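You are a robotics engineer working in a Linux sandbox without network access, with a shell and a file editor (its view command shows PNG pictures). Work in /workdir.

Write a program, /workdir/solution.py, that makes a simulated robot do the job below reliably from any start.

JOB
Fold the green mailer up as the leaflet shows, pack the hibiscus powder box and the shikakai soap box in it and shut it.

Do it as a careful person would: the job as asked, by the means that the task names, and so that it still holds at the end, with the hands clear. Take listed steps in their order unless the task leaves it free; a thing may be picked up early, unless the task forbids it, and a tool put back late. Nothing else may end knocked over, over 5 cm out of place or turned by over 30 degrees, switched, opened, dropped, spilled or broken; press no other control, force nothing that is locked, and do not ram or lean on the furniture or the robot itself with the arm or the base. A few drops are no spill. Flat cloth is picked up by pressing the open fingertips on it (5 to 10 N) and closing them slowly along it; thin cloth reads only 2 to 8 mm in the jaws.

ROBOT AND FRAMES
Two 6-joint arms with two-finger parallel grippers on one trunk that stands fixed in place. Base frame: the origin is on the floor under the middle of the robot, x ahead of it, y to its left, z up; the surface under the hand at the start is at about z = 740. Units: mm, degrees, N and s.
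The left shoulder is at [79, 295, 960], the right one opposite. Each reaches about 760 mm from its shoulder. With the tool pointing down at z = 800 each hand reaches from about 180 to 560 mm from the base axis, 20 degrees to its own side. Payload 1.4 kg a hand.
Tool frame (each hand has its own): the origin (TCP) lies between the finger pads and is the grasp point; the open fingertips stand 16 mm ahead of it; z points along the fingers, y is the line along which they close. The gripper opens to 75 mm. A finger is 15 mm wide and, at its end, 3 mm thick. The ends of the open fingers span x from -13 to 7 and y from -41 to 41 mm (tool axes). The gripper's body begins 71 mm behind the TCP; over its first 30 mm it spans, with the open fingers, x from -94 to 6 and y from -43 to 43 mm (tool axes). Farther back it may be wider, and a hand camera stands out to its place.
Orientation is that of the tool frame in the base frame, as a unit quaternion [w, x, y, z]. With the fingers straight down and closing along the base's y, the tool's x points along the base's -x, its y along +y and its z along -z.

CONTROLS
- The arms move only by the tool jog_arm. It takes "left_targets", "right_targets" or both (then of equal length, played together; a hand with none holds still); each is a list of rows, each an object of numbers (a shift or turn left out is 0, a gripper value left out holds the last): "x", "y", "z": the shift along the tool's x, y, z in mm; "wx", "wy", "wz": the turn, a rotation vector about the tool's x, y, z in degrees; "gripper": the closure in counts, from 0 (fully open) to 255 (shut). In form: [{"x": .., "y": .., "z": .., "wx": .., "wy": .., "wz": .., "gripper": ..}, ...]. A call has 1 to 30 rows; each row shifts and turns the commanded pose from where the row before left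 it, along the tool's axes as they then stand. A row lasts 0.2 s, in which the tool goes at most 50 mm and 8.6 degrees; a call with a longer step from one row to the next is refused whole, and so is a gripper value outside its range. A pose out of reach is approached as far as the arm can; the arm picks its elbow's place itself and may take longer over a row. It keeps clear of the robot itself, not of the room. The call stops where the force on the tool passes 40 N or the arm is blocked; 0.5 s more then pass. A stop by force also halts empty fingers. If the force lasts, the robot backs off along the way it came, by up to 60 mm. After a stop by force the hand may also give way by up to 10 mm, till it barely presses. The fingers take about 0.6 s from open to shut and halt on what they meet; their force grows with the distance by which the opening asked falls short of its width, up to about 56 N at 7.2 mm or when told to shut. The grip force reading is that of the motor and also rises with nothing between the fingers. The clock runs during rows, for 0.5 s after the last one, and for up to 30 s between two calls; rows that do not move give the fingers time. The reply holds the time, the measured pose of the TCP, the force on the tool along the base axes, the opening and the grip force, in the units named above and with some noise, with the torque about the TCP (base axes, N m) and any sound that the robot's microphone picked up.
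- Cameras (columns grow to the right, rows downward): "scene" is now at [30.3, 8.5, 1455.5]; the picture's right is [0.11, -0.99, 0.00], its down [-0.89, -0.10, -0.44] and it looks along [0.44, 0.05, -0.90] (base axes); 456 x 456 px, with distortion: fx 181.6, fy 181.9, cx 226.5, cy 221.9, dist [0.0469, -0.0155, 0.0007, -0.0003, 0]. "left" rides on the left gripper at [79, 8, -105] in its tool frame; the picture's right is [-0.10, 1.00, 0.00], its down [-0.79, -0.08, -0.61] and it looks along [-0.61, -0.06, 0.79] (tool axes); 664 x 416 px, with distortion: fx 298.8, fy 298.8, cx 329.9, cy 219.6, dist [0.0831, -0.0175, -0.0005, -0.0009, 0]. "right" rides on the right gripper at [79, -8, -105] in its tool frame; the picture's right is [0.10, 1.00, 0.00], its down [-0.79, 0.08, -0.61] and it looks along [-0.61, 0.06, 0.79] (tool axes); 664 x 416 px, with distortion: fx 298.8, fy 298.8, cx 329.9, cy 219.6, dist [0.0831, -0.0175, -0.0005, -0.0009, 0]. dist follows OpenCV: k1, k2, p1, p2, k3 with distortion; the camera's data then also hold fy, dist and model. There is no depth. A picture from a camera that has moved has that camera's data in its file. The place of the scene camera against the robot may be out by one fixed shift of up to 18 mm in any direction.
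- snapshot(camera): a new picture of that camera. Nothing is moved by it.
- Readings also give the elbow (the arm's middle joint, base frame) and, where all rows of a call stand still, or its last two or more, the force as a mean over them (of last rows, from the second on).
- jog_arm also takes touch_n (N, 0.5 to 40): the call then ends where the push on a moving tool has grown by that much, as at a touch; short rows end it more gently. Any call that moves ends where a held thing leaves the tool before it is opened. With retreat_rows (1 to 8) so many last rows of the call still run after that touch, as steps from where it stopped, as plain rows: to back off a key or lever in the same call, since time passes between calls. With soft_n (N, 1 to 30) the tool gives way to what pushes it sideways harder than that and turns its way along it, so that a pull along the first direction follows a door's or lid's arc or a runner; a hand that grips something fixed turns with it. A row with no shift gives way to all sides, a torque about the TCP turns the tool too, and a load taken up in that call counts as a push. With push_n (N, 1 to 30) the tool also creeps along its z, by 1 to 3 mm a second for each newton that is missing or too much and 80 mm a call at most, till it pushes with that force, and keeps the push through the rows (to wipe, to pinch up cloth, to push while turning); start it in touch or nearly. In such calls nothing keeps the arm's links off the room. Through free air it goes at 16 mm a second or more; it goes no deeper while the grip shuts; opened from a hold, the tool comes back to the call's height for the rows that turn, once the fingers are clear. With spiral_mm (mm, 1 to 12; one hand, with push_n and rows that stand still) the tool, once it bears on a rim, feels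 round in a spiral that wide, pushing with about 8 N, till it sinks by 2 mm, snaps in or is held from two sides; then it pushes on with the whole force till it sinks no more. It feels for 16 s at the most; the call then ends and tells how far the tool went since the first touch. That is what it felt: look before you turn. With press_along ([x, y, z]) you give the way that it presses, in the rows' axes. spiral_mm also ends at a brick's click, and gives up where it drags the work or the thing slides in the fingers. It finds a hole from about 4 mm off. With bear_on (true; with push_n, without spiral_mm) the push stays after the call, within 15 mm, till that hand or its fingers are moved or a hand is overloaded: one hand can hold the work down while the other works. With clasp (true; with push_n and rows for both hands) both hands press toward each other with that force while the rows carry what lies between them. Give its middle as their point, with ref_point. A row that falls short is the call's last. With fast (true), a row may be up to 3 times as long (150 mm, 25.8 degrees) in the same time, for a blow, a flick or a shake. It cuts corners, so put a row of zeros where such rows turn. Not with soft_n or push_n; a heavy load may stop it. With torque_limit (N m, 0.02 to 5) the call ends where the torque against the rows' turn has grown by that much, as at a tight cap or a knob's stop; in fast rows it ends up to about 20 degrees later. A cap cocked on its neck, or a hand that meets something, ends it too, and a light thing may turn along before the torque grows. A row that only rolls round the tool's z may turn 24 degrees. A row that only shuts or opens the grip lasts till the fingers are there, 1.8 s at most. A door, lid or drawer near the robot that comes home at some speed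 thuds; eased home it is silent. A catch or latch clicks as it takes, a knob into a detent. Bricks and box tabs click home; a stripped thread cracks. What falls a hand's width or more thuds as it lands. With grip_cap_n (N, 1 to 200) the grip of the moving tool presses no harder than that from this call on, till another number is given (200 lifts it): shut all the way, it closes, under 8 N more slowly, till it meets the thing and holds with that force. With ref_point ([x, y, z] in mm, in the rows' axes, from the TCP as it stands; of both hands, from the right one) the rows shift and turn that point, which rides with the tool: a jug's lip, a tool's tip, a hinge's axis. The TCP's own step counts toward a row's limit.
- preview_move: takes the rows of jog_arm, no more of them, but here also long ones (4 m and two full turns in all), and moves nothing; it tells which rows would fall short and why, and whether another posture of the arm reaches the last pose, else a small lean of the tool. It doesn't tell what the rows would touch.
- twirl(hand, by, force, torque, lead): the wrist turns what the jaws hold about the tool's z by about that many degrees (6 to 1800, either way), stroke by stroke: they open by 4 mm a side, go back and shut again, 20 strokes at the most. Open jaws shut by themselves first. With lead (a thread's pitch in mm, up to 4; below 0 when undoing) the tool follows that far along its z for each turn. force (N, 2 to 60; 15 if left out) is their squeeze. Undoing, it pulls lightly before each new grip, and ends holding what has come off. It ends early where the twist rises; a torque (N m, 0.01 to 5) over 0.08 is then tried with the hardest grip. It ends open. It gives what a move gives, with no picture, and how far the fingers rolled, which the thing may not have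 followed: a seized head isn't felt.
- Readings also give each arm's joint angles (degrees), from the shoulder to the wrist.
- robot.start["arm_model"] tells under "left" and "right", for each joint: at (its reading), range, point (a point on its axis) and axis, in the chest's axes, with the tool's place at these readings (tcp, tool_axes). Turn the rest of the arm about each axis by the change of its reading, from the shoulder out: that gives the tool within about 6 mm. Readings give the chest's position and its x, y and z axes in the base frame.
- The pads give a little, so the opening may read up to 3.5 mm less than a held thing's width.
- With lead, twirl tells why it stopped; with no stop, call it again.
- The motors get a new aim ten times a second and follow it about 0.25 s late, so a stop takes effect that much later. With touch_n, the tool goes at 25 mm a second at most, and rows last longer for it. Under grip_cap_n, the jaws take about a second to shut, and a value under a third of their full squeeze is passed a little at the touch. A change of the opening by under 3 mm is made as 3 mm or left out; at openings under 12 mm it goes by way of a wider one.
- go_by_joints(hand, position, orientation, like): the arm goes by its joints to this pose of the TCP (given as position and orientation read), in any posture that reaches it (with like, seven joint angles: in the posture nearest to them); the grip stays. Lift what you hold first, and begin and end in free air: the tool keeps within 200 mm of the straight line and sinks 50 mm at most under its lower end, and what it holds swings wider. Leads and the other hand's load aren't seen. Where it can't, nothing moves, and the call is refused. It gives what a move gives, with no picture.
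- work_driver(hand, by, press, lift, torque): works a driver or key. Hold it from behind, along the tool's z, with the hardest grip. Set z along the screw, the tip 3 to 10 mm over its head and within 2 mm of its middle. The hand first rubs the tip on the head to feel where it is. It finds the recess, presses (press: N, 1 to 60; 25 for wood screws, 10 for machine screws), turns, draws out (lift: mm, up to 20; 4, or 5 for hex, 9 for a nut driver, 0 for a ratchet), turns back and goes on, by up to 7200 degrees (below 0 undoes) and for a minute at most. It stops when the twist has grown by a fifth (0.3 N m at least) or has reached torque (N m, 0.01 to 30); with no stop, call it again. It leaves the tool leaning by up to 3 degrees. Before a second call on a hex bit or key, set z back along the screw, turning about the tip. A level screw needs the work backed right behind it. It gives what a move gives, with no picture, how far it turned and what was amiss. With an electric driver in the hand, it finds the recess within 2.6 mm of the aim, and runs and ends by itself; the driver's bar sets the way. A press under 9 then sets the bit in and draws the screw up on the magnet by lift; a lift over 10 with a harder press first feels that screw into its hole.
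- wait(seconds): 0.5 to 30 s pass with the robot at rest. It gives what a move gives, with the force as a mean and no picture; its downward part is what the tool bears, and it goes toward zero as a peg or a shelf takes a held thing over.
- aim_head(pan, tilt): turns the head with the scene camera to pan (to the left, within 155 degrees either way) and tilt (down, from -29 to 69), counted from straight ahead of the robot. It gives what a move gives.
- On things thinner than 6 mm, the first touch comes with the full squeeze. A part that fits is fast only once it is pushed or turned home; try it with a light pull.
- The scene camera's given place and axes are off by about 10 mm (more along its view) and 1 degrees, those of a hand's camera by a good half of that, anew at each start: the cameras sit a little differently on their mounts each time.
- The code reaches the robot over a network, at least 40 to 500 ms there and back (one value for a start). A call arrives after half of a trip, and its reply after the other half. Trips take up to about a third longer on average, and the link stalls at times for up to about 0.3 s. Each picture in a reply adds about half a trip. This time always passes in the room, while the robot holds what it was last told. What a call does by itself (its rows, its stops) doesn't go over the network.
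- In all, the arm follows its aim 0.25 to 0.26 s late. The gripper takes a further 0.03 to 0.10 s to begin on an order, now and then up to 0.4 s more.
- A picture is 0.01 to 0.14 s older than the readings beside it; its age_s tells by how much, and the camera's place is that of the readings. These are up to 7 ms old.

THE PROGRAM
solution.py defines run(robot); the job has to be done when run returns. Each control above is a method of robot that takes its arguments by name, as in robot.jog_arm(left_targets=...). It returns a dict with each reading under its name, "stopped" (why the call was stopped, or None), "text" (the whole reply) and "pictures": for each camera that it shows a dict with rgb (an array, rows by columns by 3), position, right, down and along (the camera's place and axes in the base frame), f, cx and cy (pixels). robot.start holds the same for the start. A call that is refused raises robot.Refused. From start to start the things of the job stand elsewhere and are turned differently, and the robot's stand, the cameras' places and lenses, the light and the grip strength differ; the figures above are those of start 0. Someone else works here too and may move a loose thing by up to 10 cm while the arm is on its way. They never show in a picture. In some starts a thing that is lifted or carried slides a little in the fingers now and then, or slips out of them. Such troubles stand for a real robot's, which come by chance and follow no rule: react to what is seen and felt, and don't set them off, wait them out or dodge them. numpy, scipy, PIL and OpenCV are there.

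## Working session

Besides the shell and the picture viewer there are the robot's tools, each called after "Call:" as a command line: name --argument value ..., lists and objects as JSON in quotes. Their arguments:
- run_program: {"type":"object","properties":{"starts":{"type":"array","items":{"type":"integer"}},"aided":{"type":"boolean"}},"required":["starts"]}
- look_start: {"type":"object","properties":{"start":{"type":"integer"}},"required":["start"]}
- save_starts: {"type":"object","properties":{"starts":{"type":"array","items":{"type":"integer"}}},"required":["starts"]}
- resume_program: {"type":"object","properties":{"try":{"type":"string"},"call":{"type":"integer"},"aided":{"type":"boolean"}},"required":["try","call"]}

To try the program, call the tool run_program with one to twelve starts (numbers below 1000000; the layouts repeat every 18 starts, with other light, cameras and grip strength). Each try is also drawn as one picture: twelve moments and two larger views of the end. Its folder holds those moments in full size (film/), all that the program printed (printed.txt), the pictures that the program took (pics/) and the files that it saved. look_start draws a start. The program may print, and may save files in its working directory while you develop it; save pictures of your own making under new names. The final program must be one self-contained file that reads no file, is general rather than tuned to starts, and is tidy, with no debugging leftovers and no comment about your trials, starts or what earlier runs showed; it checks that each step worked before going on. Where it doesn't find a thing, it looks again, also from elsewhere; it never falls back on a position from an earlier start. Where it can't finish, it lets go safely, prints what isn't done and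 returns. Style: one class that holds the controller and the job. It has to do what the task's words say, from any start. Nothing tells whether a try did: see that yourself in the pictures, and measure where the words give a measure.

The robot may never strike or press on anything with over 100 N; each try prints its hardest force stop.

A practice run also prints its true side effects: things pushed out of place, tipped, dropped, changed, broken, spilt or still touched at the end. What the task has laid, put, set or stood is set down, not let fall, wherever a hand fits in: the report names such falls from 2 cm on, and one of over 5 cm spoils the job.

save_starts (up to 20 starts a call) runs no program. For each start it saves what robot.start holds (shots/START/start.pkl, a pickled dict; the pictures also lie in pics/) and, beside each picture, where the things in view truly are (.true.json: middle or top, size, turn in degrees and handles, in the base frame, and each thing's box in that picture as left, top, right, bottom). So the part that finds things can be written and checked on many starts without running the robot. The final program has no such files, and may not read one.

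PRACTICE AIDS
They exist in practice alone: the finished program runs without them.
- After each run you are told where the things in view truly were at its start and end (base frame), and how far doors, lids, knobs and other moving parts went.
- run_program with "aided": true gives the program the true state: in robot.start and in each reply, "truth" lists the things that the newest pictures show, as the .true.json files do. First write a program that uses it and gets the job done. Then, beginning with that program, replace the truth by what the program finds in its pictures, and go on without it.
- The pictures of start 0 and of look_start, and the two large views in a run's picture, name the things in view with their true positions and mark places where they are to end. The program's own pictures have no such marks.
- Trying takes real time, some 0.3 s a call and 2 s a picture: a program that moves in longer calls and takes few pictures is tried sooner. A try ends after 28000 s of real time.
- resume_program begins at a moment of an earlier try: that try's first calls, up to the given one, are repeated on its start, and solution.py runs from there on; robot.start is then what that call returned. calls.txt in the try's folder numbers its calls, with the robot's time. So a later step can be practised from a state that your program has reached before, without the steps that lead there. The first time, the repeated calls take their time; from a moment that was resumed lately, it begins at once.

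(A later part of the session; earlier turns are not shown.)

Call:
run_program --starts '[1,2,8,11]' --aided true

```text
start 1: the program ran to its end; ended at 105 s after 57 calls; force stops 0; side effects: none; picture: runs/077_start1/film.png
truly, at the start (base frame, mm): green mailer middle [467.0, -44.0, 741.0], turned -109.0 degrees; hibiscus powder box middle [455.0, 336.0, 749.0], turned -143.0 degrees; green mailer inside top [471.0, -45.0, 743.0], turned -109.0 degrees; shikakai soap box middle [368.0, 225.0, 749.0], turned -47.0 degrees; green mailer right front ear middle [347.0, -124.0, 741.0], turned to -0.0 degrees (shut 90.0, open 0.0); green mailer front wall middle [384.0, -15.0, 741.0], turned to 0.0 degrees (shut 90.0, open 0.0); green mailer right outer wall middle [426.0, -162.0, 741.0], turned to -0.0 degrees (shut 90.0, open 0.0); green mailer right wall top middle [414.0, -195.0, 741.0], turned to 0.0 degrees (shut 90.0, open 0.0); green mailer left front ear middle [423.0, 93.0, 741.0], turned to -0.0 degrees (shut 90.0, open 0.0); green mailer right inner wall middle [403.0, -227.0, 741.0], turned to 0.0 degrees (shut 90.0, open 0.0); green mailer right back ear middle [511.0, -181.0, 741.0], turned to 0.0 degrees (shut 90.0, open 0.0); green mailer left inner wall middle [531.0, 139.0, 741.0], turned to 0.0 degrees (shut 90.0, open 0.0); green mailer left wall top middle [520.0, 107.0, 741.0], turned to 0.0 degrees (shut 90.0, open 0.0); green mailer left outer wall middle [508.0, 74.0, 741.0], turned to -0.0 degrees (shut 90.0, open 0.0); green mailer back wall middle [550.0, -73.0, 741.0], turned to -0.0 degrees (shut 90.0, open 0.0); green mailer right lid wing middle [598.0, -201.0, 741.0], turned to 0.0 degrees (shut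 90.0, open 0.0)
truly, at the end (base frame, mm): green mailer middle [467.0, -44.0, 741.0], turned -109.0 degrees; hibiscus powder box middle [455.0, 336.0, 749.0], turned -143.0 degrees; green mailer inside top [471.0, -45.0, 743.0], turned -109.0 degrees; shikakai soap box middle [368.0, 225.0, 749.0], turned -47.0 degrees; green mailer right inner wall middle [403.0, -227.0, 741.0], turned to 0.0 degrees (shut 90.0, open 0.0); green mailer right front ear middle [347.0, -124.0, 741.0], turned to -0.0 degrees (shut 90.0, open 0.0); green mailer right wall top middle [414.0, -195.0, 741.0], turned to 0.0 degrees (shut 90.0, open 0.0); green mailer right outer wall middle [426.0, -162.0, 741.0], turned to -0.0 degrees (shut 90.0, open 0.0); green mailer left front ear middle [423.0, 93.0, 741.0], turned to -0.0 degrees (shut 90.0, open 0.0); green mailer right back ear middle [511.0, -181.0, 741.0], turned to 0.0 degrees (shut 90.0, open 0.0); folded uniform shorts middle [428.0, -567.0, 763.0], turned -90.0 degrees; green mailer front wall middle [384.0, -15.0, 741.0], turned to 0.0 degrees (shut 90.0, open 0.0); folded uniform shorts middle [416.0, -576.0, 747.0], turned -91.0 degrees; green mailer left inner wall middle [531.0, 139.0, 741.0], turned to 0.0 degrees (shut 90.0, open 0.0); green mailer left wall top middle [520.0, 107.0, 741.0], turned to 0.0 degrees (shut 90.0, open 0.0); green mailer left outer wall middle [508.0, 74.0, 741.0], turned to -0.0 degrees (shut 90.0, open 0.0)
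truly, parts that move: green mailer right front ear turns from 90 (shut) to 0 (open) degrees: -0 at the start, -0 to -0 on the way, -0 at the end; green mailer front wall turns from 90 (shut) to 0 (open) degrees: 0 at the start, 0 to 0 on the way, 0 at the end; green mailer right outer wall turns from 90 (shut) to 0 (open) degrees: -0 at the start, -0 to -0 on the way, -0 at the end; green mailer right wall top turns from 90 (shut) to 0 (open) degrees: 0 at the start, 0 to 0 on the way, 0 at the end; green mailer left front ear turns from 90 (shut) to 0 (open) degrees: -0 at the start, -0 to -0 on the way, -0 at the end; green mailer right inner wall turns from 90 (shut) to 0 (open) degrees: 0 at the start, 0 to 0 on the way, 0 at the end; green mailer right back ear turns from 90 (shut) to 0 (open) degrees: 0 at the start, 0 to 0 on the way, 0 at the end; green mailer left inner wall turns from 90 (shut) to 0 (open) degrees: 0 at the start, 0 to 0 on the way, 0 at the end

start 2: the program crashed; ended at 101 s after 54 calls; force stops 1, the hardest at 50 N; side effects: hp shikakai is still touched; picture: runs/077_start2/film.png
truly, at the start (base frame, mm): green mailer middle [307.0, -15.0, 741.0], turned -108.0 degrees; hibiscus powder box middle [332.0, 310.0, 749.0], turned -19.0 degrees; green mailer inside top [311.0, -16.0, 743.0], turned -108.0 degrees; shikakai soap box middle [278.0, 211.0, 749.0], turned -140.0 degrees; green mailer front wall middle [224.0, 12.0, 741.0], turned to 0.0 degrees (shut 90.0, open 0.0); green mailer right outer wall middle [269.0, -134.0, 741.0], turned to -0.0 degrees (shut 90.0, open 0.0); green mailer right front ear middle [190.0, -97.0, 741.0], turned to -0.0 degrees (shut 90.0, open 0.0); green mailer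 left inner wall middle [367.0, 170.0, 741.0], turned to 0.0 degrees (shut 90.0, open 0.0); green mailer back wall middle [391.0, -42.0, 741.0], turned to -0.0 degrees (shut 90.0, open 0.0); green mailer right wall top middle [258.0, -167.0, 741.0], turned to 0.0 degrees (shut 90.0, open 0.0); green mailer right back ear middle [355.0, -151.0, 741.0], turned to 0.0 degrees (shut 90.0, open 0.0); green mailer left wall top middle [356.0, 138.0, 741.0], turned to 0.0 degrees (shut 90.0, open 0.0); green mailer right inner wall middle [248.0, -199.0, 741.0], turned to 0.0 degrees (shut 90.0, open 0.0); green mailer left front ear middle [260.0, 121.0, 741.0], turned to -0.0 degrees (shut 90.0, open 0.0); green mailer left outer wall middle [346.0, 104.0, 741.0], turned to -0.0 degrees (shut 90.0, open 0.0); green mailer left back ear middle [425.0, 68.0, 741.0], turned to 0.0 degrees (shut 90.0, open 0.0)
truly, at the end (base frame, mm): green mailer middle [307.0, -15.0, 741.0], turned -108.0 degrees; hibiscus powder box middle [332.0, 310.0, 749.0], turned -19.0 degrees; green mailer inside top [311.0, -16.0, 743.0], turned -108.0 degrees; shikakai soap box middle [256.0, 238.0, 749.0], turned -107.0 degrees; green mailer left inner wall middle [367.0, 170.0, 741.0], turned to 0.0 degrees (shut 90.0, open 0.0); green mailer left front ear middle [260.0, 121.0, 741.0], turned to -0.0 degrees (shut 90.0, open 0.0); green mailer left wall top middle [356.0, 138.0, 741.0], turned to 0.0 degrees (shut 90.0, open 0.0); green mailer left outer wall middle [346.0, 104.0, 741.0], turned to -0.0 degrees (shut 90.0, open 0.0); green mailer left back ear middle [425.0, 68.0, 741.0], turned to 0.0 degrees (shut 90.0, open 0.0); green mailer front wall middle [224.0, 12.0, 741.0], turned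 to 0.0 degrees (shut 90.0, open 0.0); green mailer right inner wall middle [248.0, -199.0, 741.0], turned to 0.0 degrees (shut 90.0, open 0.0); green mailer right wall top middle [258.0, -167.0, 741.0], turned to 0.0 degrees (shut 90.0, open 0.0); green mailer right outer wall middle [269.0, -134.0, 741.0], turned to -0.0 degrees (shut 90.0, open 0.0); green mailer back wall middle [391.0, -42.0, 741.0], turned to -0.0 degrees (shut 90.0, open 0.0); green mailer left lid wing middle [506.0, 32.0, 741.0], turned to 0.0 degrees (shut 90.0, open 0.0); green mailer right back ear middle [355.0, -151.0, 741.0], turned to 0.0 degrees (shut 90.0, open 0.0)
truly, parts that move: green mailer front wall turns from 90 (shut) to 0 (open) degrees: 0 at the start, 0 to 0 on the way, 0 at the end; green mailer right outer wall turns from 90 (shut) to 0 (open) degrees: -0 at the start, -0 to -0 on the way, -0 at the end; green mailer right front ear turns from 90 (shut) to 0 (open) degrees: -0 at the start, -0 to -0 on the way, -0 at the end; green mailer left inner wall turns from 90 (shut) to 0 (open) degrees: 0 at the start, 0 to 0 on the way, 0 at the end; green mailer back wall turns from 90 (shut) to 0 (open) degrees: -0 at the start, -0 to -0 on the way, -0 at the end; green mailer right wall top turns from 90 (shut) to 0 (open) degrees: 0 at the start, 0 to 0 on the way, 0 at the end; green mailer right back ear turns from 90 (shut) to 0 (open) degrees: 0 at the start, 0 to 0 on the way, 0 at the end; green mailer left wall top turns from 90 (shut) to 0 (open) degrees: 0 at the start, 0 to 0 on the way, 0 at the end
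Traceback (most recent call last):
  File "solution.py", line 1344, in run
    for n in BOXES: s.locate_box(n,'left')
                    ~~~~~~~~~~~~^^^^^^^^^^
  File "solution.py", line 1335, in locate_box
    MailerJob.locate_box(s,name,hand); s.log('BOX',name[:4],fm(s.boxes[name]),'true',fm(s.tbox.get(name,[])))
    ~~~~~~~~~~~~~~~~~~~~^^^^^^^^^^^^^
  File "solution.py", line 1196, in locate_box
    views.append(self.close_view(hand, points, views, heights))
                 ~~~~~~~~~~~~~~~^^^^^^^^^^^^^^^^^^^^^^^^^^^^^^
  File "solution.py", line 1112, in close_view
    self.travel(hand, q[np.argmax(merit)], 0)
    ~~~~~~~~~~~^^^^^^^^^^^^^^^^^^^^^^^^^^^^^^
  File "solution.py", line 1008, in travel
    self.play(hand, rows, cap=200 if self.load[hand] is None else None)
    ~~~~~~~~~^^^^^^^^^^^^^^^^^^^^^^^^^^^^^^^^^^^^^^^^^^^^^^^^^^^^^^^^^^
  File "solution.py", line 1318, in play
    try: MailerJob.play(s,hand,rows,cap)
         ~~~~~~~~~~~~~~^^^^^^^^^^^^^^^^^
  File "solution.py", line 879, in play
    self.call('jog_arm', **{hand + '_targets': targets}, **options)
    ~~~~~~~~~^^^^^^^^^^^^^^^^^^^^^^^^^^^^^^^^^^^^^^^^^^^^^^^^^^^^^^
  File "solution.py", line 791, in call
    raise Setback(self.reading['stopped'])
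<run_path>.Setback: stopped in row 12 (left hand): the force on the tool passed its limit at 50 N (the readings are from after the stop); the commanded pose is now the measured one

start 8: the program crashed; ended at 10 s after 5 calls; force stops 0; side effects: none; picture: runs/077_start8/film.png
truly, at the start (base frame, mm): green mailer middle [321.0, -131.0, 741.0], turned -169.0 degrees; hibiscus powder box middle [611.0, 100.0, 749.0], turned -8.0 degrees; green mailer inside top [321.0, -135.0, 743.0], turned -169.0 degrees; shikakai soap box middle [449.0, 91.0, 749.0], turned -59.0 degrees; green mailer back wall middle [337.0, -218.0, 741.0], turned to -0.0 degrees (shut 90.0, open 0.0); green mailer lid middle [354.0, -302.0, 741.0], turned to -0.0 degrees (shut 90.0, open 0.0); green mailer right back ear middle [224.0, -238.0, 741.0], turned to 0.0 degrees (shut 90.0, open 0.0); green mailer left back ear middle [450.0, -194.0, 741.0], turned to 0.0 degrees (shut 90.0, open 0.0); green mailer right lid wing middle [251.0, -323.0, 741.0], turned to 0.0 degrees (shut 90.0, open 0.0); green mailer front wall middle [304.0, -45.0, 741.0], turned to 0.0 degrees (shut 90.0, open 0.0); green mailer left lid wing middle [457.0, -282.0, 741.0], turned to 0.0 degrees (shut 90.0, open 0.0); green mailer right outer wall middle [198.0, -155.0, 741.0], turned to -0.0 degrees (shut 90.0, open 0.0); green mailer left front ear middle [417.0, -24.0, 741.0], turned to -0.0 degrees (shut 90.0, open 0.0); green mailer left outer wall middle [443.0, -107.0, 741.0], turned to -0.0 degrees (shut 90.0, open 0.0); green mailer tuck flap middle [370.0, -383.0, 741.0], turned to -0.0 degrees (shut 90.0, open 0.0); green mailer left wall top middle [477.0, -100.0, 741.0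], turned to 0.0 degrees (shut 90.0, open 0.0)
truly, at the end (base frame, mm): green mailer middle [321.0, -131.0, 741.0], turned -169.0 degrees; hibiscus powder box middle [611.0, 100.0, 749.0], turned -8.0 degrees; green mailer inside top [321.0, -135.0, 743.0], turned -169.0 degrees; shikakai soap box middle [449.0, 91.0, 749.0], turned -59.0 degrees; green mailer right lid wing middle [251.0, -323.0, 741.0], turned to 0.0 degrees (shut 90.0, open 0.0); green mailer right back ear middle [224.0, -238.0, 741.0], turned to 0.0 degrees (shut 90.0, open 0.0); green mailer lid middle [354.0, -302.0, 741.0], turned to -0.0 degrees (shut 90.0, open 0.0); green mailer back wall middle [337.0, -218.0, 741.0], turned to -0.0 degrees (shut 90.0, open 0.0); green mailer right outer wall middle [198.0, -155.0, 741.0], turned to -0.0 degrees (shut 90.0, open 0.0); green mailer right wall top middle [164.0, -162.0, 741.0], turned to 0.0 degrees (shut 90.0, open 0.0); green mailer tuck flap middle [370.0, -383.0, 741.0], turned to -0.0 degrees (shut 90.0, open 0.0); green mailer left lid wing middle [457.0, -282.0, 741.0], turned to 0.0 degrees (shut 90.0, open 0.0); green mailer right front ear middle [191.0, -68.0, 741.0], turned to -0.0 degrees (shut 90.0, open 0.0); green mailer left back ear middle [450.0, -194.0, 741.0], turned to 0.0 degrees (shut 90.0, open 0.0); green mailer front wall middle [304.0, -45.0, 741.0], turned to 0.0 degrees (shut 90.0, open 0.0); green mailer left outer wall middle [443.0, -107.0, 741.0], turned to -0.0 degrees (shut 90.0, open 0.0)
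truly, parts that move: green mailer back wall turns from 90 (shut) to 0 (open) degrees: -0 at the start, -0 to -0 on the way, -0 at the end; green mailer lid turns from 90 (shut) to 0 (open) degrees: -0 at the start, -0 to -0 on the way, -0 at the end; green mailer right back ear turns from 90 (shut) to 0 (open) degrees: 0 at the start, 0 to 0 on the way, 0 at the end; green mailer left back ear turns from 90 (shut) to 0 (open) degrees: 0 at the start, 0 to 0 on the way, 0 at the end; green mailer right lid wing turns from 90 (shut) to 0 (open) degrees: 0 at the start, 0 to 0 on the way, 0 at the end; green mailer front wall turns from 90 (shut) to 0 (open) degrees: 0 at the start, 0 to 0 on the way, 0 at the end; green mailer left lid wing turns from 90 (shut) to 0 (open) degrees: 0 at the start, 0 to 0 on the way, 0 at the end; green mailer right outer wall turns from 90 (shut) to 0 (open) degrees: -0 at the start, -0 to -0 on the way, -0 at the end
Traceback (most recent call last):
  File "solution.py", line 1342, in run
    s=Dev(robot); s.survey(); s.save('survey'); s.calibrate(); s.save('cal'); s.log('CAL',fm(s.pose),s.off(),*[fm(e,1) for e in s.errors.values()])
                                                ~~~~~~~~~~~^^
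  File "solution.py", line 1253, in calibrate
    more, tips = self.sight_blank(hand, max(8 - len(taken), 4), taken)
                 ~~~~~~~~~~~~~~~~^^^^^^^^^^^^^^^^^^^^^^^^^^^^^^^^^^^^^
  File "solution.py", line 1234, in sight_blank
    self.travel(hand, posture, FULL_OPENING)
    ~~~~~~~~~~~^^^^^^^^^^^^^^^^^^^^^^^^^^^^^
  File "solution.py", line 994, in travel
    for postures, gaps in self.route(hand, start, end, width):
                          ~~~~~~~~~~^^^^^^^^^^^^^^^^^^^^^^^^^
  File "solution.py", line 982, in route
    self.require(min(gap.min() for _, gap in legs) > min(3, *gaps[:2]) - 6, 'there is no free way for the arm')
    ~~~~~~~~~~~~^^^^^^^^^^^^^^^^^^^^^^^^^^^^^^^^^^^^^^^^^^^^^^^^^^^^^^^^^^^^^^^^^^^^^^^^^^^^^^^^^^^^^^^^^^^^^^^
  File "solution.py", line 805, in require
    raise Setback(trouble)
<run_path>.Setback: there is no free way for the arm

start 11: the program ran to its end; ended at 106 s after 57 calls; force stops 0; side effects: none; picture: runs/077_start11/film.png
truly, at the start (base frame, mm): green mailer middle [461.0, -266.0, 741.0], turned 95.0 degrees; hibiscus powder box middle [598.0, 135.0, 749.0], turned -169.0 degrees; green mailer inside top [457.0, -267.0, 743.0], turned 95.0 degrees; shikakai soap box middle [588.0, -36.0, 749.0], turned -136.0 degrees; green mailer lid middle [287.0, -281.0, 741.0], turned to -0.0 degrees (shut 90.0, open 0.0); green mailer back wall middle [373.0, -274.0, 741.0], turned to -0.0 degrees (shut 90.0, open 0.0); green mailer right lid wing middle [278.0, -176.0, 741.0], turned to 0.0 degrees (shut 90.0, open 0.0); green mailer right back ear middle [365.0, -159.0, 741.0], turned to 0.0 degrees (shut 90.0, open 0.0); green mailer tuck flap middle [204.0, -287.0, 741.0], turned to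 0.0 degrees (shut 90.0, open 0.0); green mailer left lid wing middle [295.0, -386.0, 741.0], turned to 0.0 degrees (shut 90.0, open 0.0); green mailer left back ear middle [384.0, -388.0, 741.0], turned to 0.0 degrees (shut 90.0, open 0.0); green mailer right outer wall middle [450.0, -142.0, 741.0], turned to -0.0 degrees (shut 90.0, open 0.0); green mailer right wall top middle [448.0, -107.0, 741.0], turned to 0.0 degrees (shut 90.0, open 0.0); green mailer right inner wall middle [445.0, -73.0, 741.0], turned to 0.0 degrees (shut 90.0, open 0.0); green mailer left outer wall middle [471.0, -391.0, 741.0], turned to -0.0 degrees (shut 90.0, open 0.0); green mailer front wall middle [548.0, -259.0, 741.0], turned to 0.0 degrees (shut 90.0, open 0.0)
truly, at the end (base frame, mm): green mailer middle [461.0, -266.0, 741.0], turned 95.0 degrees; hibiscus powder box middle [598.0, 135.0, 749.0], turned -169.0 degrees; green mailer inside top [457.0, -267.0, 743.0], turned 95.0 degrees; shikakai soap box middle [588.0, -36.0, 749.0], turned -136.0 degrees; green mailer tuck flap middle [204.0, -287.0, 741.0], turned to 0.0 degrees (shut 90.0, open 0.0); green mailer lid middle [287.0, -281.0, 741.0], turned to -0.0 degrees (shut 90.0, open 0.0); green mailer left lid wing middle [295.0, -386.0, 741.0], turned to 0.0 degrees (shut 90.0, open 0.0); green mailer right lid wing middle [278.0, -176.0, 741.0], turned to 0.0 degrees (shut 90.0, open 0.0); green mailer back wall middle [373.0, -274.0, 741.0], turned to -0.0 degrees (shut 90.0, open 0.0); green mailer left back ear middle [384.0, -388.0, 741.0], turned to 0.0 degrees (shut 90.0, open 0.0); green mailer right back ear middle [365.0, -159.0, 741.0], turned to 0.0 degrees (shut 90.0, open 0.0); folded uniform shorts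 middle [43.0, -492.0, 763.0], turned -135.0 degrees; green mailer left outer wall middle [471.0, -391.0, 741.0], turned to -0.0 degrees (shut 90.0, open 0.0); green mailer right outer wall middle [450.0, -142.0, 741.0], turned to -0.0 degrees (shut 90.0, open 0.0); green mailer left wall top middle [474.0, -426.0, 741.0], turned to 0.0 degrees (shut 90.0, open 0.0); green mailer right wall top middle [448.0, -107.0, 741.0], turned to 0.0 degrees (shut 90.0, open 0.0)
truly, parts that move: green mailer lid turns from 90 (shut) to 0 (open) degrees: -0 at the start, -0 to -0 on the way, -0 at the end; green mailer back wall turns from 90 (shut) to 0 (open) degrees: -0 at the start, -0 to -0 on the way, -0 at the end; green mailer right lid wing turns from 90 (shut) to 0 (open) degrees: 0 at the start, 0 to 0 on the way, 0 at the end; green mailer right back ear turns from 90 (shut) to 0 (open) degrees: 0 at the start, 0 to 0 on the way, 0 at the end; green mailer tuck flap turns from 90 (shut) to 0 (open) degrees: 0 at the start, 0 to 0 on the way, 0 at the end; green mailer left lid wing turns from 90 (shut) to 0 (open) degrees: 0 at the start, 0 to 0 on the way, 0 at the end; green mailer left back ear turns from 90 (shut) to 0 (open) degrees: 0 at the start, 0 to 0 on the way, 0 at the end; green mailer right outer wall turns from 90 (shut) to 0 (open) degrees: -0 at the start, -0 to -0 on the way, -0 at the end
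```

```bash
cd /workdir; for d in runs/077*; do echo $d; grep -E "SAVE|CAL|LOOK|BOX" $d/trace.txt | cut -c1-250; done
```

```text
runs/077_start1
4 SAVE survey t9 real6
40 SAVE cal t77 real44
40 CAL 476,-48,-110 mv-0.3,-10.1,0.7 0.0,-1.0,-0.0,-3.5,-1.1,-2.4,0.0,-0.0,0.1,-6.3,-0.7,-0.3,0.0,0.2,4.8,1.6,-8.6,0.1,0.4,0.1 -0.3,0.1,0.1,0.6,0.8,0.1,0.0,0.0,0.3,9.6,-0.8,-1.2,0.0,-0.7,9.3,1.5,-9.5,0.1,0.1,0.1
44 LOOK 0.86 5s 476,-47,-110 mv-0.2,-9.4,0.7 
49 LOOK 0.90 5s 476,-47,-110 mv0.5,-9.3,0.7 
51 BOX hibi 466,335,37 true 455,336,749,-143,0
53 BOX shik 377,223,133 true 368,225,749,-47,0
57 SAVE end t105 real59
runs/077_start11
4 SAVE survey t9 real5
40 SAVE cal t68 real40
40 CAL 456,-267,95 mv0.4,-5.5,0.2 -0.1,0.2,0.3,-0.3,-1.4,1.7,0.0,0.1,0.4,-1.4,4.2,1.6,0.4,-0.8,-3.9,2.0,-1.5,0.7,0.0,-0.3 -0.1,-0.4,0.2,1.0,-0.7,4.6,0.1,0.0,0.5,-0.2,-3.3,-1.8,-0.2,-0.6,-5.1,-4.5,1.9,-0.1,-0.3,0.5
44 LOOK 0.89 6s 456,-268,95 mv1.7,-5.2,0.3 
49 LOOK 0.85 6s 457,-267,95 mv0.8,-4.2,0.2 
51 BOX hibi 595,136,11 true 598,135,749,-169,0
53 BOX shik 583,-38,44 true 588,-36,749,-136,0
57 SAVE end t106 real58
runs/077_start2
4 SAVE survey t9 real6
40 SAVE cal t72 real44
40 CAL 310,-14,-108 mv1.6,-2.8,-0.2 -0.0,0.6,0.2,0.2,-1.0,-3.1,0.0,0.0,0.5,7.7,0.9,2.7,0.4,-0.6,1.2,-1.7,6.7,-0.5,-0.8,-0.2 0.2,-0.2,0.3,-3.0,-0.0,-1.7,0.0,-0.0,0.4,-8.0,-1.3,2.0,-0.3,-0.5,0.5,-0.0,10.2,-0.4,0.4,-0.0
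44 LOOK 0.94 5s 311,-15,-108 mv1.2,-3.7,-0.1 
48 LOOK 0.81 4s 311,-16,-108 mv0.3,-3.7,0.0 
runs/077_start8
4 SAVE survey t9 real5
```

```bash
cd /workdir; ls; ls src dev | head -120; wc -l src/*.py dev/prim.py dev/devwrap.py; cat dev/b.sh
```

```text
dev
geo.py
pics
runs
shots
solution.py
src
start0
dev:
an.py
b.sh
build.sh
calib.py
cam.py
crop.py
ctl.py
devwrap.py
dr.sh
dry.py
e1.py
e10.py
e11.py
e12.py
e13.py
e14.py
e15.py
e16.py
e17.py
e18.py
e19.py
e2.py
e20.py
e21.py
e22.py
e23.py
e24.py
e25.py
e26.py
e27.py
e28.py
e29.py
e3.py
e30.py
e31.py
e32.py
e33.py
e34.py
e35.py
e36.py
e37.py
e38.py
e39.py
e4.py
e40.py
e41.py
e42.py
e43.py
e44.py
e45.py
e46.py
e5.py
e6.py
e7.py
e8.py
e9.py
geom.py
kin.py
lib0.py
m1.py
model.py
mont.py
prim.py
t1.py
t2.py
t3.py
t4.py
t5.py
t6.py
v1.py
v2.py
v3.py
v4.py
v5.py
vis0.py
vt.py
zero.py

src:
a_geometry.py
b_vision.py
c_control.py
d_looking.py
  350 src/a_geometry.py
  372 src/b_vision.py
  349 src/c_control.py
  212 src/d_looking.py
  345 dev/prim.py
   57 dev/devwrap.py
 1685 total
# sh dev/b.sh [main file]: development build
cd /workdir; cat src/[a-f]_*.py dev/devwrap.py dev/${1:-main}.py > solution.py; python3 -c "import ast;ast.parse(open('solution.py').read())"
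```

```bash
cd /workdir; cat src/a_geometry.py
```

```text
"""Fold the green mailer as its leaflet shows, pack the two boxes in it and shut it.

Units are mm, degrees, N and s. The mailer's frame has its origin on the table under the middle
of the base panel, y toward the lid and z up. A pose of the mailer is (x, y, yaw) in the base frame.
"""
from collections import namedtuple

import cv2
import numpy as np
from scipy.ndimage import distance_transform_edt, grey_erosion, map_coordinates
from scipy.optimize import least_squares
from scipy.sparse.csgraph import dijkstra
from scipy.spatial.distance import cdist
from scipy.spatial.transform import Rotation

X, Y, Z = np.eye(3)
TABLE = 740.0


# ---------------------------------------------------------------------------------- geometry

def unit(v):
    v = np.asarray(v, float)
    return v / (np.linalg.norm(v, axis=-1, keepdims=True) + 1e-12)


def norm(v):
    return np.sqrt(np.sum(np.square(v), -1))


def cos_sin(degrees):
    return np.cos(np.radians(degrees)), np.sin(np.radians(degrees))


def wrap(degrees):
    return (degrees + 180) % 360 - 180


def spin(axis, degrees):
    """Rotation about an axis; an array of angles gives an array of matrices."""
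    x, y, z = axis
    k = np.array([[0, -z, y], [z, 0, -x], [-y, x, 0]]) / np.sqrt(x * x + y * y + z * z)
    c, s = cos_sin(np.asarray(degrees, float)[..., None, None])
    return np.eye(3) + s * k + (1 - c) * (k @ k)


def turned(rotation, v):
    """Rotations applied to vectors, both with any leading dimensions."""
    return (rotation @ np.asarray(v, float)[..., None])[..., 0]


def from_vector(degrees):
    return Rotation.from_rotvec(np.radians(degrees)).as_matrix()


def to_vector(rotation):
    return np.degrees(Rotation.from_matrix(rotation).as_rotvec())


def nearest_rotation(matrix):
    u, _, v = np.linalg.svd(matrix)
    return u @ v


def pointing(z, x):
    """Tool orientation with the fingers along z and the tool's x as near to x as can be."""
    z = unit(z)
    x = unit(x - z * (x @ z))
    return np.array([x, np.cross(z, x), z]).T


def on_table(pose):
    """Rotation and origin of a frame that lies on the table at (x, y, yaw)."""
    pose = np.asarray(pose, float)
    return spin(Z, pose[..., 2]), pose * [1, 1, 0] + TABLE * Z


def cuboid_gap(points, cuboids):
    """Distance of each point from the nearest of some cuboids (rotation, centre, half sizes)."""
    gap = np.full(points.shape[:-1], 1e3)
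    for rotation, centre, half in cuboids:
        gap = np.minimum(gap, norm(np.maximum(abs((points - centre) @ rotation) - half, 0)))
    return gap


# ------------------------------------------------------------------------------------- arms

SIDE = {'left': 1, 'right': -1}
OTHER = {'left': 'right', 'right': 'left'}
ARM_BASE = {hand: np.array([60, 300.0 * side, 960]) for hand, side in SIDE.items()}
LIMITS = np.array([[-148, 173], [-88, 118], [2, 175], [-88, 88], [2, 178], [-118, 118]], float)
STIFFNESS = np.array([80, 80, 80, 10, 10, 10.0])          # of the joints, N m per radian
UPPER_ARM, FOREARM, WRIST_DROP = 264.0, np.array([245, 0, 60.0]), 74.0
FLANGE_TO_TCP = np.array([-44, 0, -166.3])
DOWN = np.diag([-1.0, 1, -1])
TIP = np.array([0, 0, 16.0])                              # between the fingertips, tool frame
FULL_OPENING = 75.0
TRUNK_PLATE = (np.eye(3), np.array([0, 0, 883.0]), np.array([148, 420, 10.0]))

# The arm as balls (x, y, z, radius): on the forearm, on the wrist, on the gripper, on a finger.
FOREARM_BALLS = np.array([(0, 0, 0, 52)] + [(x, 0, 58, 40) for x in (0, 48, 96, 144, 192)], float)
WRIST_BALLS = np.array([(0, -14, 74, 42), (0, 14, 74, 42), (48, 0, 5, 35), (72, 0, 5, 35)], float)
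BODY_BALLS = np.array([(x, y, -83, 22) for x in (-76, -44, -12) for y in (-24, 24)]
                      + [(-44, 0, z, 34) for z in (-112, -140, -168)]
                      + [(83, -10, -113, 22), (83, 10, -113, 22), (15, 0, -118, 14),
                         (42, 0, -118, 14), (-84, 0, -101, 21)], float)
FINGER_BALLS = np.array([(0, 2, 11, 5), (0, 3, 1, 6), (-11, 3, 1, 6), (-2, 4, -12, 8),
                         (-20, 4, -12, 8), (-4, 6, -27, 10), (-32, 6, -27, 10), (-7, 9, -44, 13),
                         (-28, 9, -44, 13), (-48, 9, -44, 13), (-9, 13, -58, 14),
                         (-38, 13, -58, 14), (-68, 13, -58, 14)], float)
RADII = np.concatenate([FOREARM_BALLS, WRIST_BALLS, BODY_BALLS, FINGER_BALLS, FINGER_BALLS])[:, 3]
ARM_BALLS = len(FOREARM_BALLS) + len(WRIST_BALLS)

Chain = namedtuple('Chain', 'tcp tool pivots axes forearm wrist')


def forward(hand, q):
    """The arm at joint angles q (any leading dimensions)."""
    side, q = SIDE[hand], np.asarray(q, float)
    yawed = spin(Z, -side * q[..., 0])
    upper = yawed @ spin(Y, q[..., 1])
    forearm = upper @ spin(Y, q[..., 2] - 90)
    wrist = forearm @ spin(Y, q[..., 3] - 90)
    rolled = wrist @ spin(X, side * (q[..., 4] - 90))
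    flange = rolled @ spin(Z, side * q[..., 5])
    shoulder = ARM_BASE[hand] + 20 * yawed[..., 0]
    elbow = shoulder + UPPER_ARM * upper[..., 2]
    knuckle = elbow + forearm @ FOREARM
    centre = knuckle - WRIST_DROP * wrist[..., 2]
    pivots = np.stack([ARM_BASE[hand] + 0 * elbow, shoulder, elbow, knuckle, centre, centre], -2)
    axes = np.stack([-side * yawed[..., 2]] + [yawed[..., 1]] * 3
                    + [side * wrist[..., 0], side * rolled[..., 2]], -2)
    return Chain(centre + flange @ FLANGE_TO_TCP, flange @ DOWN, pivots, axes, forearm, wrist)


def inverse(hand, tcp, tool):
    """Joint angles for tool poses, and how far they stay from the joints' and the reach's limits."""
    side, flange = SIDE[hand], tool @ DOWN
    centre = tcp - flange @ FLANGE_TO_TCP - ARM_BASE[hand]
    yaw = np.arctan2(centre[..., 1], centre[..., 0])
    m = spin(Z, -np.degrees(yaw)) @ flange
    pitch = np.arctan2(m[..., 0, 2], m[..., 2, 2])
    out = norm(centre[..., :2]) - 20 + WRIST_DROP * np.sin(pitch)
    up = centre[..., 2] + WRIST_DROP * np.cos(pitch)
    span, fore = np.hypot(out, up), norm(FOREARM)
    bend = np.arccos(np.clip((span**2 - UPPER_ARM**2 - fore**2) / (2 * UPPER_ARM * fore), -1, 1))
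    lift = np.arctan2(out, up) - np.arctan2(fore * np.sin(bend), UPPER_ARM + fore * np.cos(bend))
    elbow = bend + np.arctan2(FOREARM[2], FOREARM[0])
    q = np.degrees(np.stack([-side * yaw, lift, elbow, pitch + np.pi - lift - elbow,
                             np.pi / 2 - side * np.arcsin(np.clip(m[..., 1, 2], -1, 1)),
                             side * np.arctan2(m[..., 1, 0], m[..., 1, 1])], -1))
    return q, np.minimum(joint_margin(q), (UPPER_ARM + fore - span) / 2)


def joint_margin(q):
    return np.minimum(q - LIMITS[:, 0], LIMITS[:, 1] - q).min(-1)


def arm_balls(chain, opening):
    """Centres of the balls that stand for the arm; their radii are RADII."""
    finger = FINGER_BALLS[:, :3] + Y * opening / 2
    parts = ((FOREARM_BALLS, chain.forearm, chain.pivots[..., 2, :]),
             (WRIST_BALLS, chain.wrist, chain.pivots[..., 4, :]),
             (np.r_[BODY_BALLS[:, :3], finger, finger * [1, -1, 1]], chain.tool, chain.tcp))
    return np.concatenate([balls[:, :3] @ np.swapaxes(rotation, -1, -2) + origin[..., None, :]
                           for balls, rotation, origin in parts], -2)


def joint_torques(chain, point, force, torque=(0, 0, 0)):
    """Torques (N m) at the joints from a force at a point and a torque in N mm."""
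    moments = np.cross(point[..., None, :] - chain.pivots, force) + torque
    return (chain.axes * moments).sum(-1) / 1000


def gravity_torques(hand, q):
    """Torques of the links' weights on the three joints that sag under them."""
    chain = forward(hand, q)
    p = np.moveaxis(chain.pivots, -2, 0)
    loads = (((p[1] + p[2]) / 2, 1.2, 1), ((p[2] + p[3]) / 2, 1.0, 2), ((p[3] + p[4]) / 2, 0.4, 3),
             (p[4], 0.4, 4), (chain.tcp + chain.tool @ [-36, 0, -90], 0.7, 5))
    return sum(joint_torques(chain, point, -9.81 * mass * Z) * (np.arange(6) <= joint)
               for point, mass, joint in loads)[..., 1:4]


# What is unknown of an arm: joint offsets (0:6), sag (6:9), shift (9:12) and tilt (12:14) of its
# base, shift (14:17) and turn (17:20) of its camera.
ERROR_MEAN = np.r_[np.zeros(6), 0.03, 0.03, 0.25, np.zeros(11)]
ERROR_SPREAD = np.r_[0.5, 0.6, 0.6, 2.5, 2, 2.5, 0.06, 0.08, 0.3, 9, 6, 5, 0.3, 0.5, [4] * 3, [0.3] * 3]
CAMERA_PLACE = {hand: np.array([79.2, 7.85 * side, -104.7]) for hand, side in SIDE.items()}
CAMERA_AXES = {hand: nearest_rotation([[-0.0976 * side, -0.7865, -0.6099],
                                       [0.9952, -0.0771 * side, -0.0598 * side],
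                                       [0, -0.6128, 0.7902]]) for hand, side in SIDE.items()}


def sag_of(errors, gravity):
    sag = np.zeros(gravity.shape[:-1] + (6,))
    sag[..., 1:4] = errors[6:9] * gravity
    return sag


def true_pose(hand, errors, q, gravity=None):
    """Where the tool really is when the joints read q."""
    gravity = gravity_torques(hand, q) if gravity is None else gravity
    chain = forward(hand, q + errors[:6] + sag_of(errors, gravity))
    tilt = spin(X, errors[12]) @ spin(Y, errors[13])
    return ARM_BASE[hand] + errors[9:12] + (chain.tcp - ARM_BASE[hand]) @ tilt.T, tilt @ chain.tool


def readings_for(hand, errors, tcp, tool):
    """What the joints must read for the tool to be really at a pose, and their margin."""
    tilt = spin(X, errors[12]) @ spin(Y, errors[13])
    q, margin = inverse(hand, ARM_BASE[hand] + (tcp - ARM_BASE[hand] - errors[9:12]) @ tilt,
                        tilt.T @ tool)
    reach = np.where(margin < joint_margin(q), margin, np.inf)
    q = q - errors[:6]
    q = q - sag_of(errors, gravity_torques(hand, q))
    return q, np.minimum(reach, joint_margin(q))


def camera_mount(hand, errors):
    return from_vector(errors[17:20]) @ CAMERA_AXES[hand], CAMERA_PLACE[hand] + errors[14:17]


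def camera_pose(hand, errors, q, gravity=None):
    tcp, tool = true_pose(hand, errors, q, gravity)
    axes, place = camera_mount(hand, errors)
    return tool @ axes, tcp + tool @ place


# ----------------------------------------------------------------------------------- mailer

CARD = 2.7
Panel = namedtuple('Panel', 'parent hinge axis outline')


def mailer_panels():
    """The panels of the flat blank, parents first. A positive angle folds a panel up and in."""
    def mirrored(outline):
        return [(-x, y) for x, y in outline[::-1]]

    def whole(half):
        return half + mirrored(half)

    ear = [(89.9, 60), (138.5, 60.5), (142.3, 64), (142.3, 102), (117, 115.8), (89.9, 117.8)]
    panels = {
        'base': (None, (0, 0), (1, 0), whole([(93.3, -56.5), (93.3, 56.5)])),
        'front': ('base', (0, -56.5), (-1, 0), whole(
            [(4, -109.6), (8, -112.5), (10.5, -119.5), (89.9, -119.5), (89.9, -56.5)])),
        'back': ('base', (0, 56.5), (1, 0), whole([(89.9, 56.5), (89.9, 119.6)])),
        'lid': ('back', (0, 119.6), (1, 0), whole([(82, 119.6), (82, 229.3)])),
        'tuck': ('lid', (0, 229.3), (1, 0), whole(
            [(77.5, 229.3), (77.5, 265), (76, 273), (71.5, 279.2), (65.3, 283.5), (58, 285.3)]))}
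    for side, sign in (('R', 1), ('L', -1)):
        for name, parent, x, outline in (
                ('outer', 'base', 93.3, [(93.3, -58), (156.2, -58), (156.2, 58), (93.3, 58)]),
                ('top', 'outer' + side, 156.2,
                 [(156.2, -53.5), (163.1, -53.5), (163.1, 53.5), (156.2, 53.5)]),
                ('inner', 'top' + side, 163.1,
                 [(163.1, -53.5), (225.3, -50.6), (225.3, 50.6), (163.1, 53.5)]),
                ('back ear', 'back', 89.9, ear),
                ('front ear', 'front', 89.9, [(x, -y) for x, y in ear[::-1]]),
                ('wing', 'lid', 82, [(82, 122), (90, 124), (101, 128.5), (112.5, 137), (125, 151),
                                     (136, 168), (136, 204), (82, 222.7)])):
            panels[name + side] = (parent, (sign * x, 0), (0, -sign),
                                   outline if sign > 0 else mirrored(outline))
    return {name: Panel(parent, np.array([*hinge, 0.0]), np.array([*axis, 0.0]), np.array(outline))
            for name, (parent, hinge, axis, outline) in panels.items()}


PANELS = mailer_panels()
FOLDS = list(PANELS)[1:]


def panel_frames(angles):
    """Rotation and origin that take each panel from the flat blank into the mailer's frame."""
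    frames = {'base': (np.eye(3), Z * CARD / 2)}
    for name in FOLDS:
        panel, angle = PANELS[name], angles.get(name, 0)
        rotation, origin = frames[panel.parent]
        if angle:
            fold = spin(panel.axis, angle)
            rotation, origin = rotation @ fold, rotation @ (panel.hinge - fold @ panel.hinge) + origin
        frames[name] = rotation, origin
    return frames


def placed_frames(pose, angles):
    """The same into the base frame."""
    yaw, centre = on_table(pose)
    return {name: (yaw @ rotation, yaw @ origin + centre)
            for name, (rotation, origin) in panel_frames(angles).items()}


def panel_cuboids(frames):
    cuboids = []
    for name, (rotation, origin) in frames.items():
        low, high = PANELS[name].outline.min(0), PANELS[name].outline.max(0)
        cuboids.append((rotation, rotation[:, :2] @ (low + high) / 2 + origin,
                        np.r_[(high - low) / 2, CARD / 2]))
    return cuboids


def panel_corners(angles):
    """The corners of all panels in the mailer's frame."""
    return np.concatenate([PANELS[name].outline @ rotation[:, :2].T + origin
                           for name, (rotation, origin) in panel_frames(angles).items()])


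def stacked(frames, numbers):
    """The frames of the panels with these numbers, as two arrays."""
    rotations, origins = zip(*frames.values())
    return np.array(rotations)[numbers], np.array(origins)[numbers]


def face_points(angles):
    """Points spread evenly over the card, in the mailer's frame."""
    grid = np.mgrid[-221:222:17, -114:283:17, 0:1].reshape(3, -1).T
    grid = grid[panel_at(grid) >= 0]
    rotations, origins = stacked(panel_frames(angles), panel_at(grid))
    return turned(rotations, grid) + origins


def blank_labels():
    """A map of the flat blank, two cells a millimetre, with the number of the panel in each."""
    labels = np.full((1200, 1200), -1, np.int32)
    for number, panel in enumerate(PANELS.values()):
        cv2.fillPoly(labels, [np.int32(np.round((panel.outline + 300) * 16))], number, shift=3)
    return labels


def panel_at(points):
    cells = np.clip(np.round((points[..., :2] + 300) * 2), 0, 1199).astype(int)
    return LABELS[cells[..., 1], cells[..., 0]]


def edge_samples(spacing=5.0):
    """Points along all panels' edges: panel number, place, outward normal, whether it is cut."""
    samples = []
    for number, panel in enumerate(PANELS.values()):
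        for a, b in zip(panel.outline, np.roll(panel.outline, -1, 0)):
            count, along = int(norm(b - a) / spacing), unit(b - a)
            samples += [(number, *(a + (b - a) * (i + 0.5) / count), 0, along[1], -along[0], 0)
                        for i in range(count)]
    samples = np.array(samples)
    number, place, normal = samples[:, 0].astype(int), samples[:, 1:4], samples[:, 4:]
    return number, place, normal, panel_at(place + normal) < 0


LABELS = blank_labels()
EDGE_PANEL, EDGE_PLACE, EDGE_NORMAL, EDGE_CUT = edge_samples()
```

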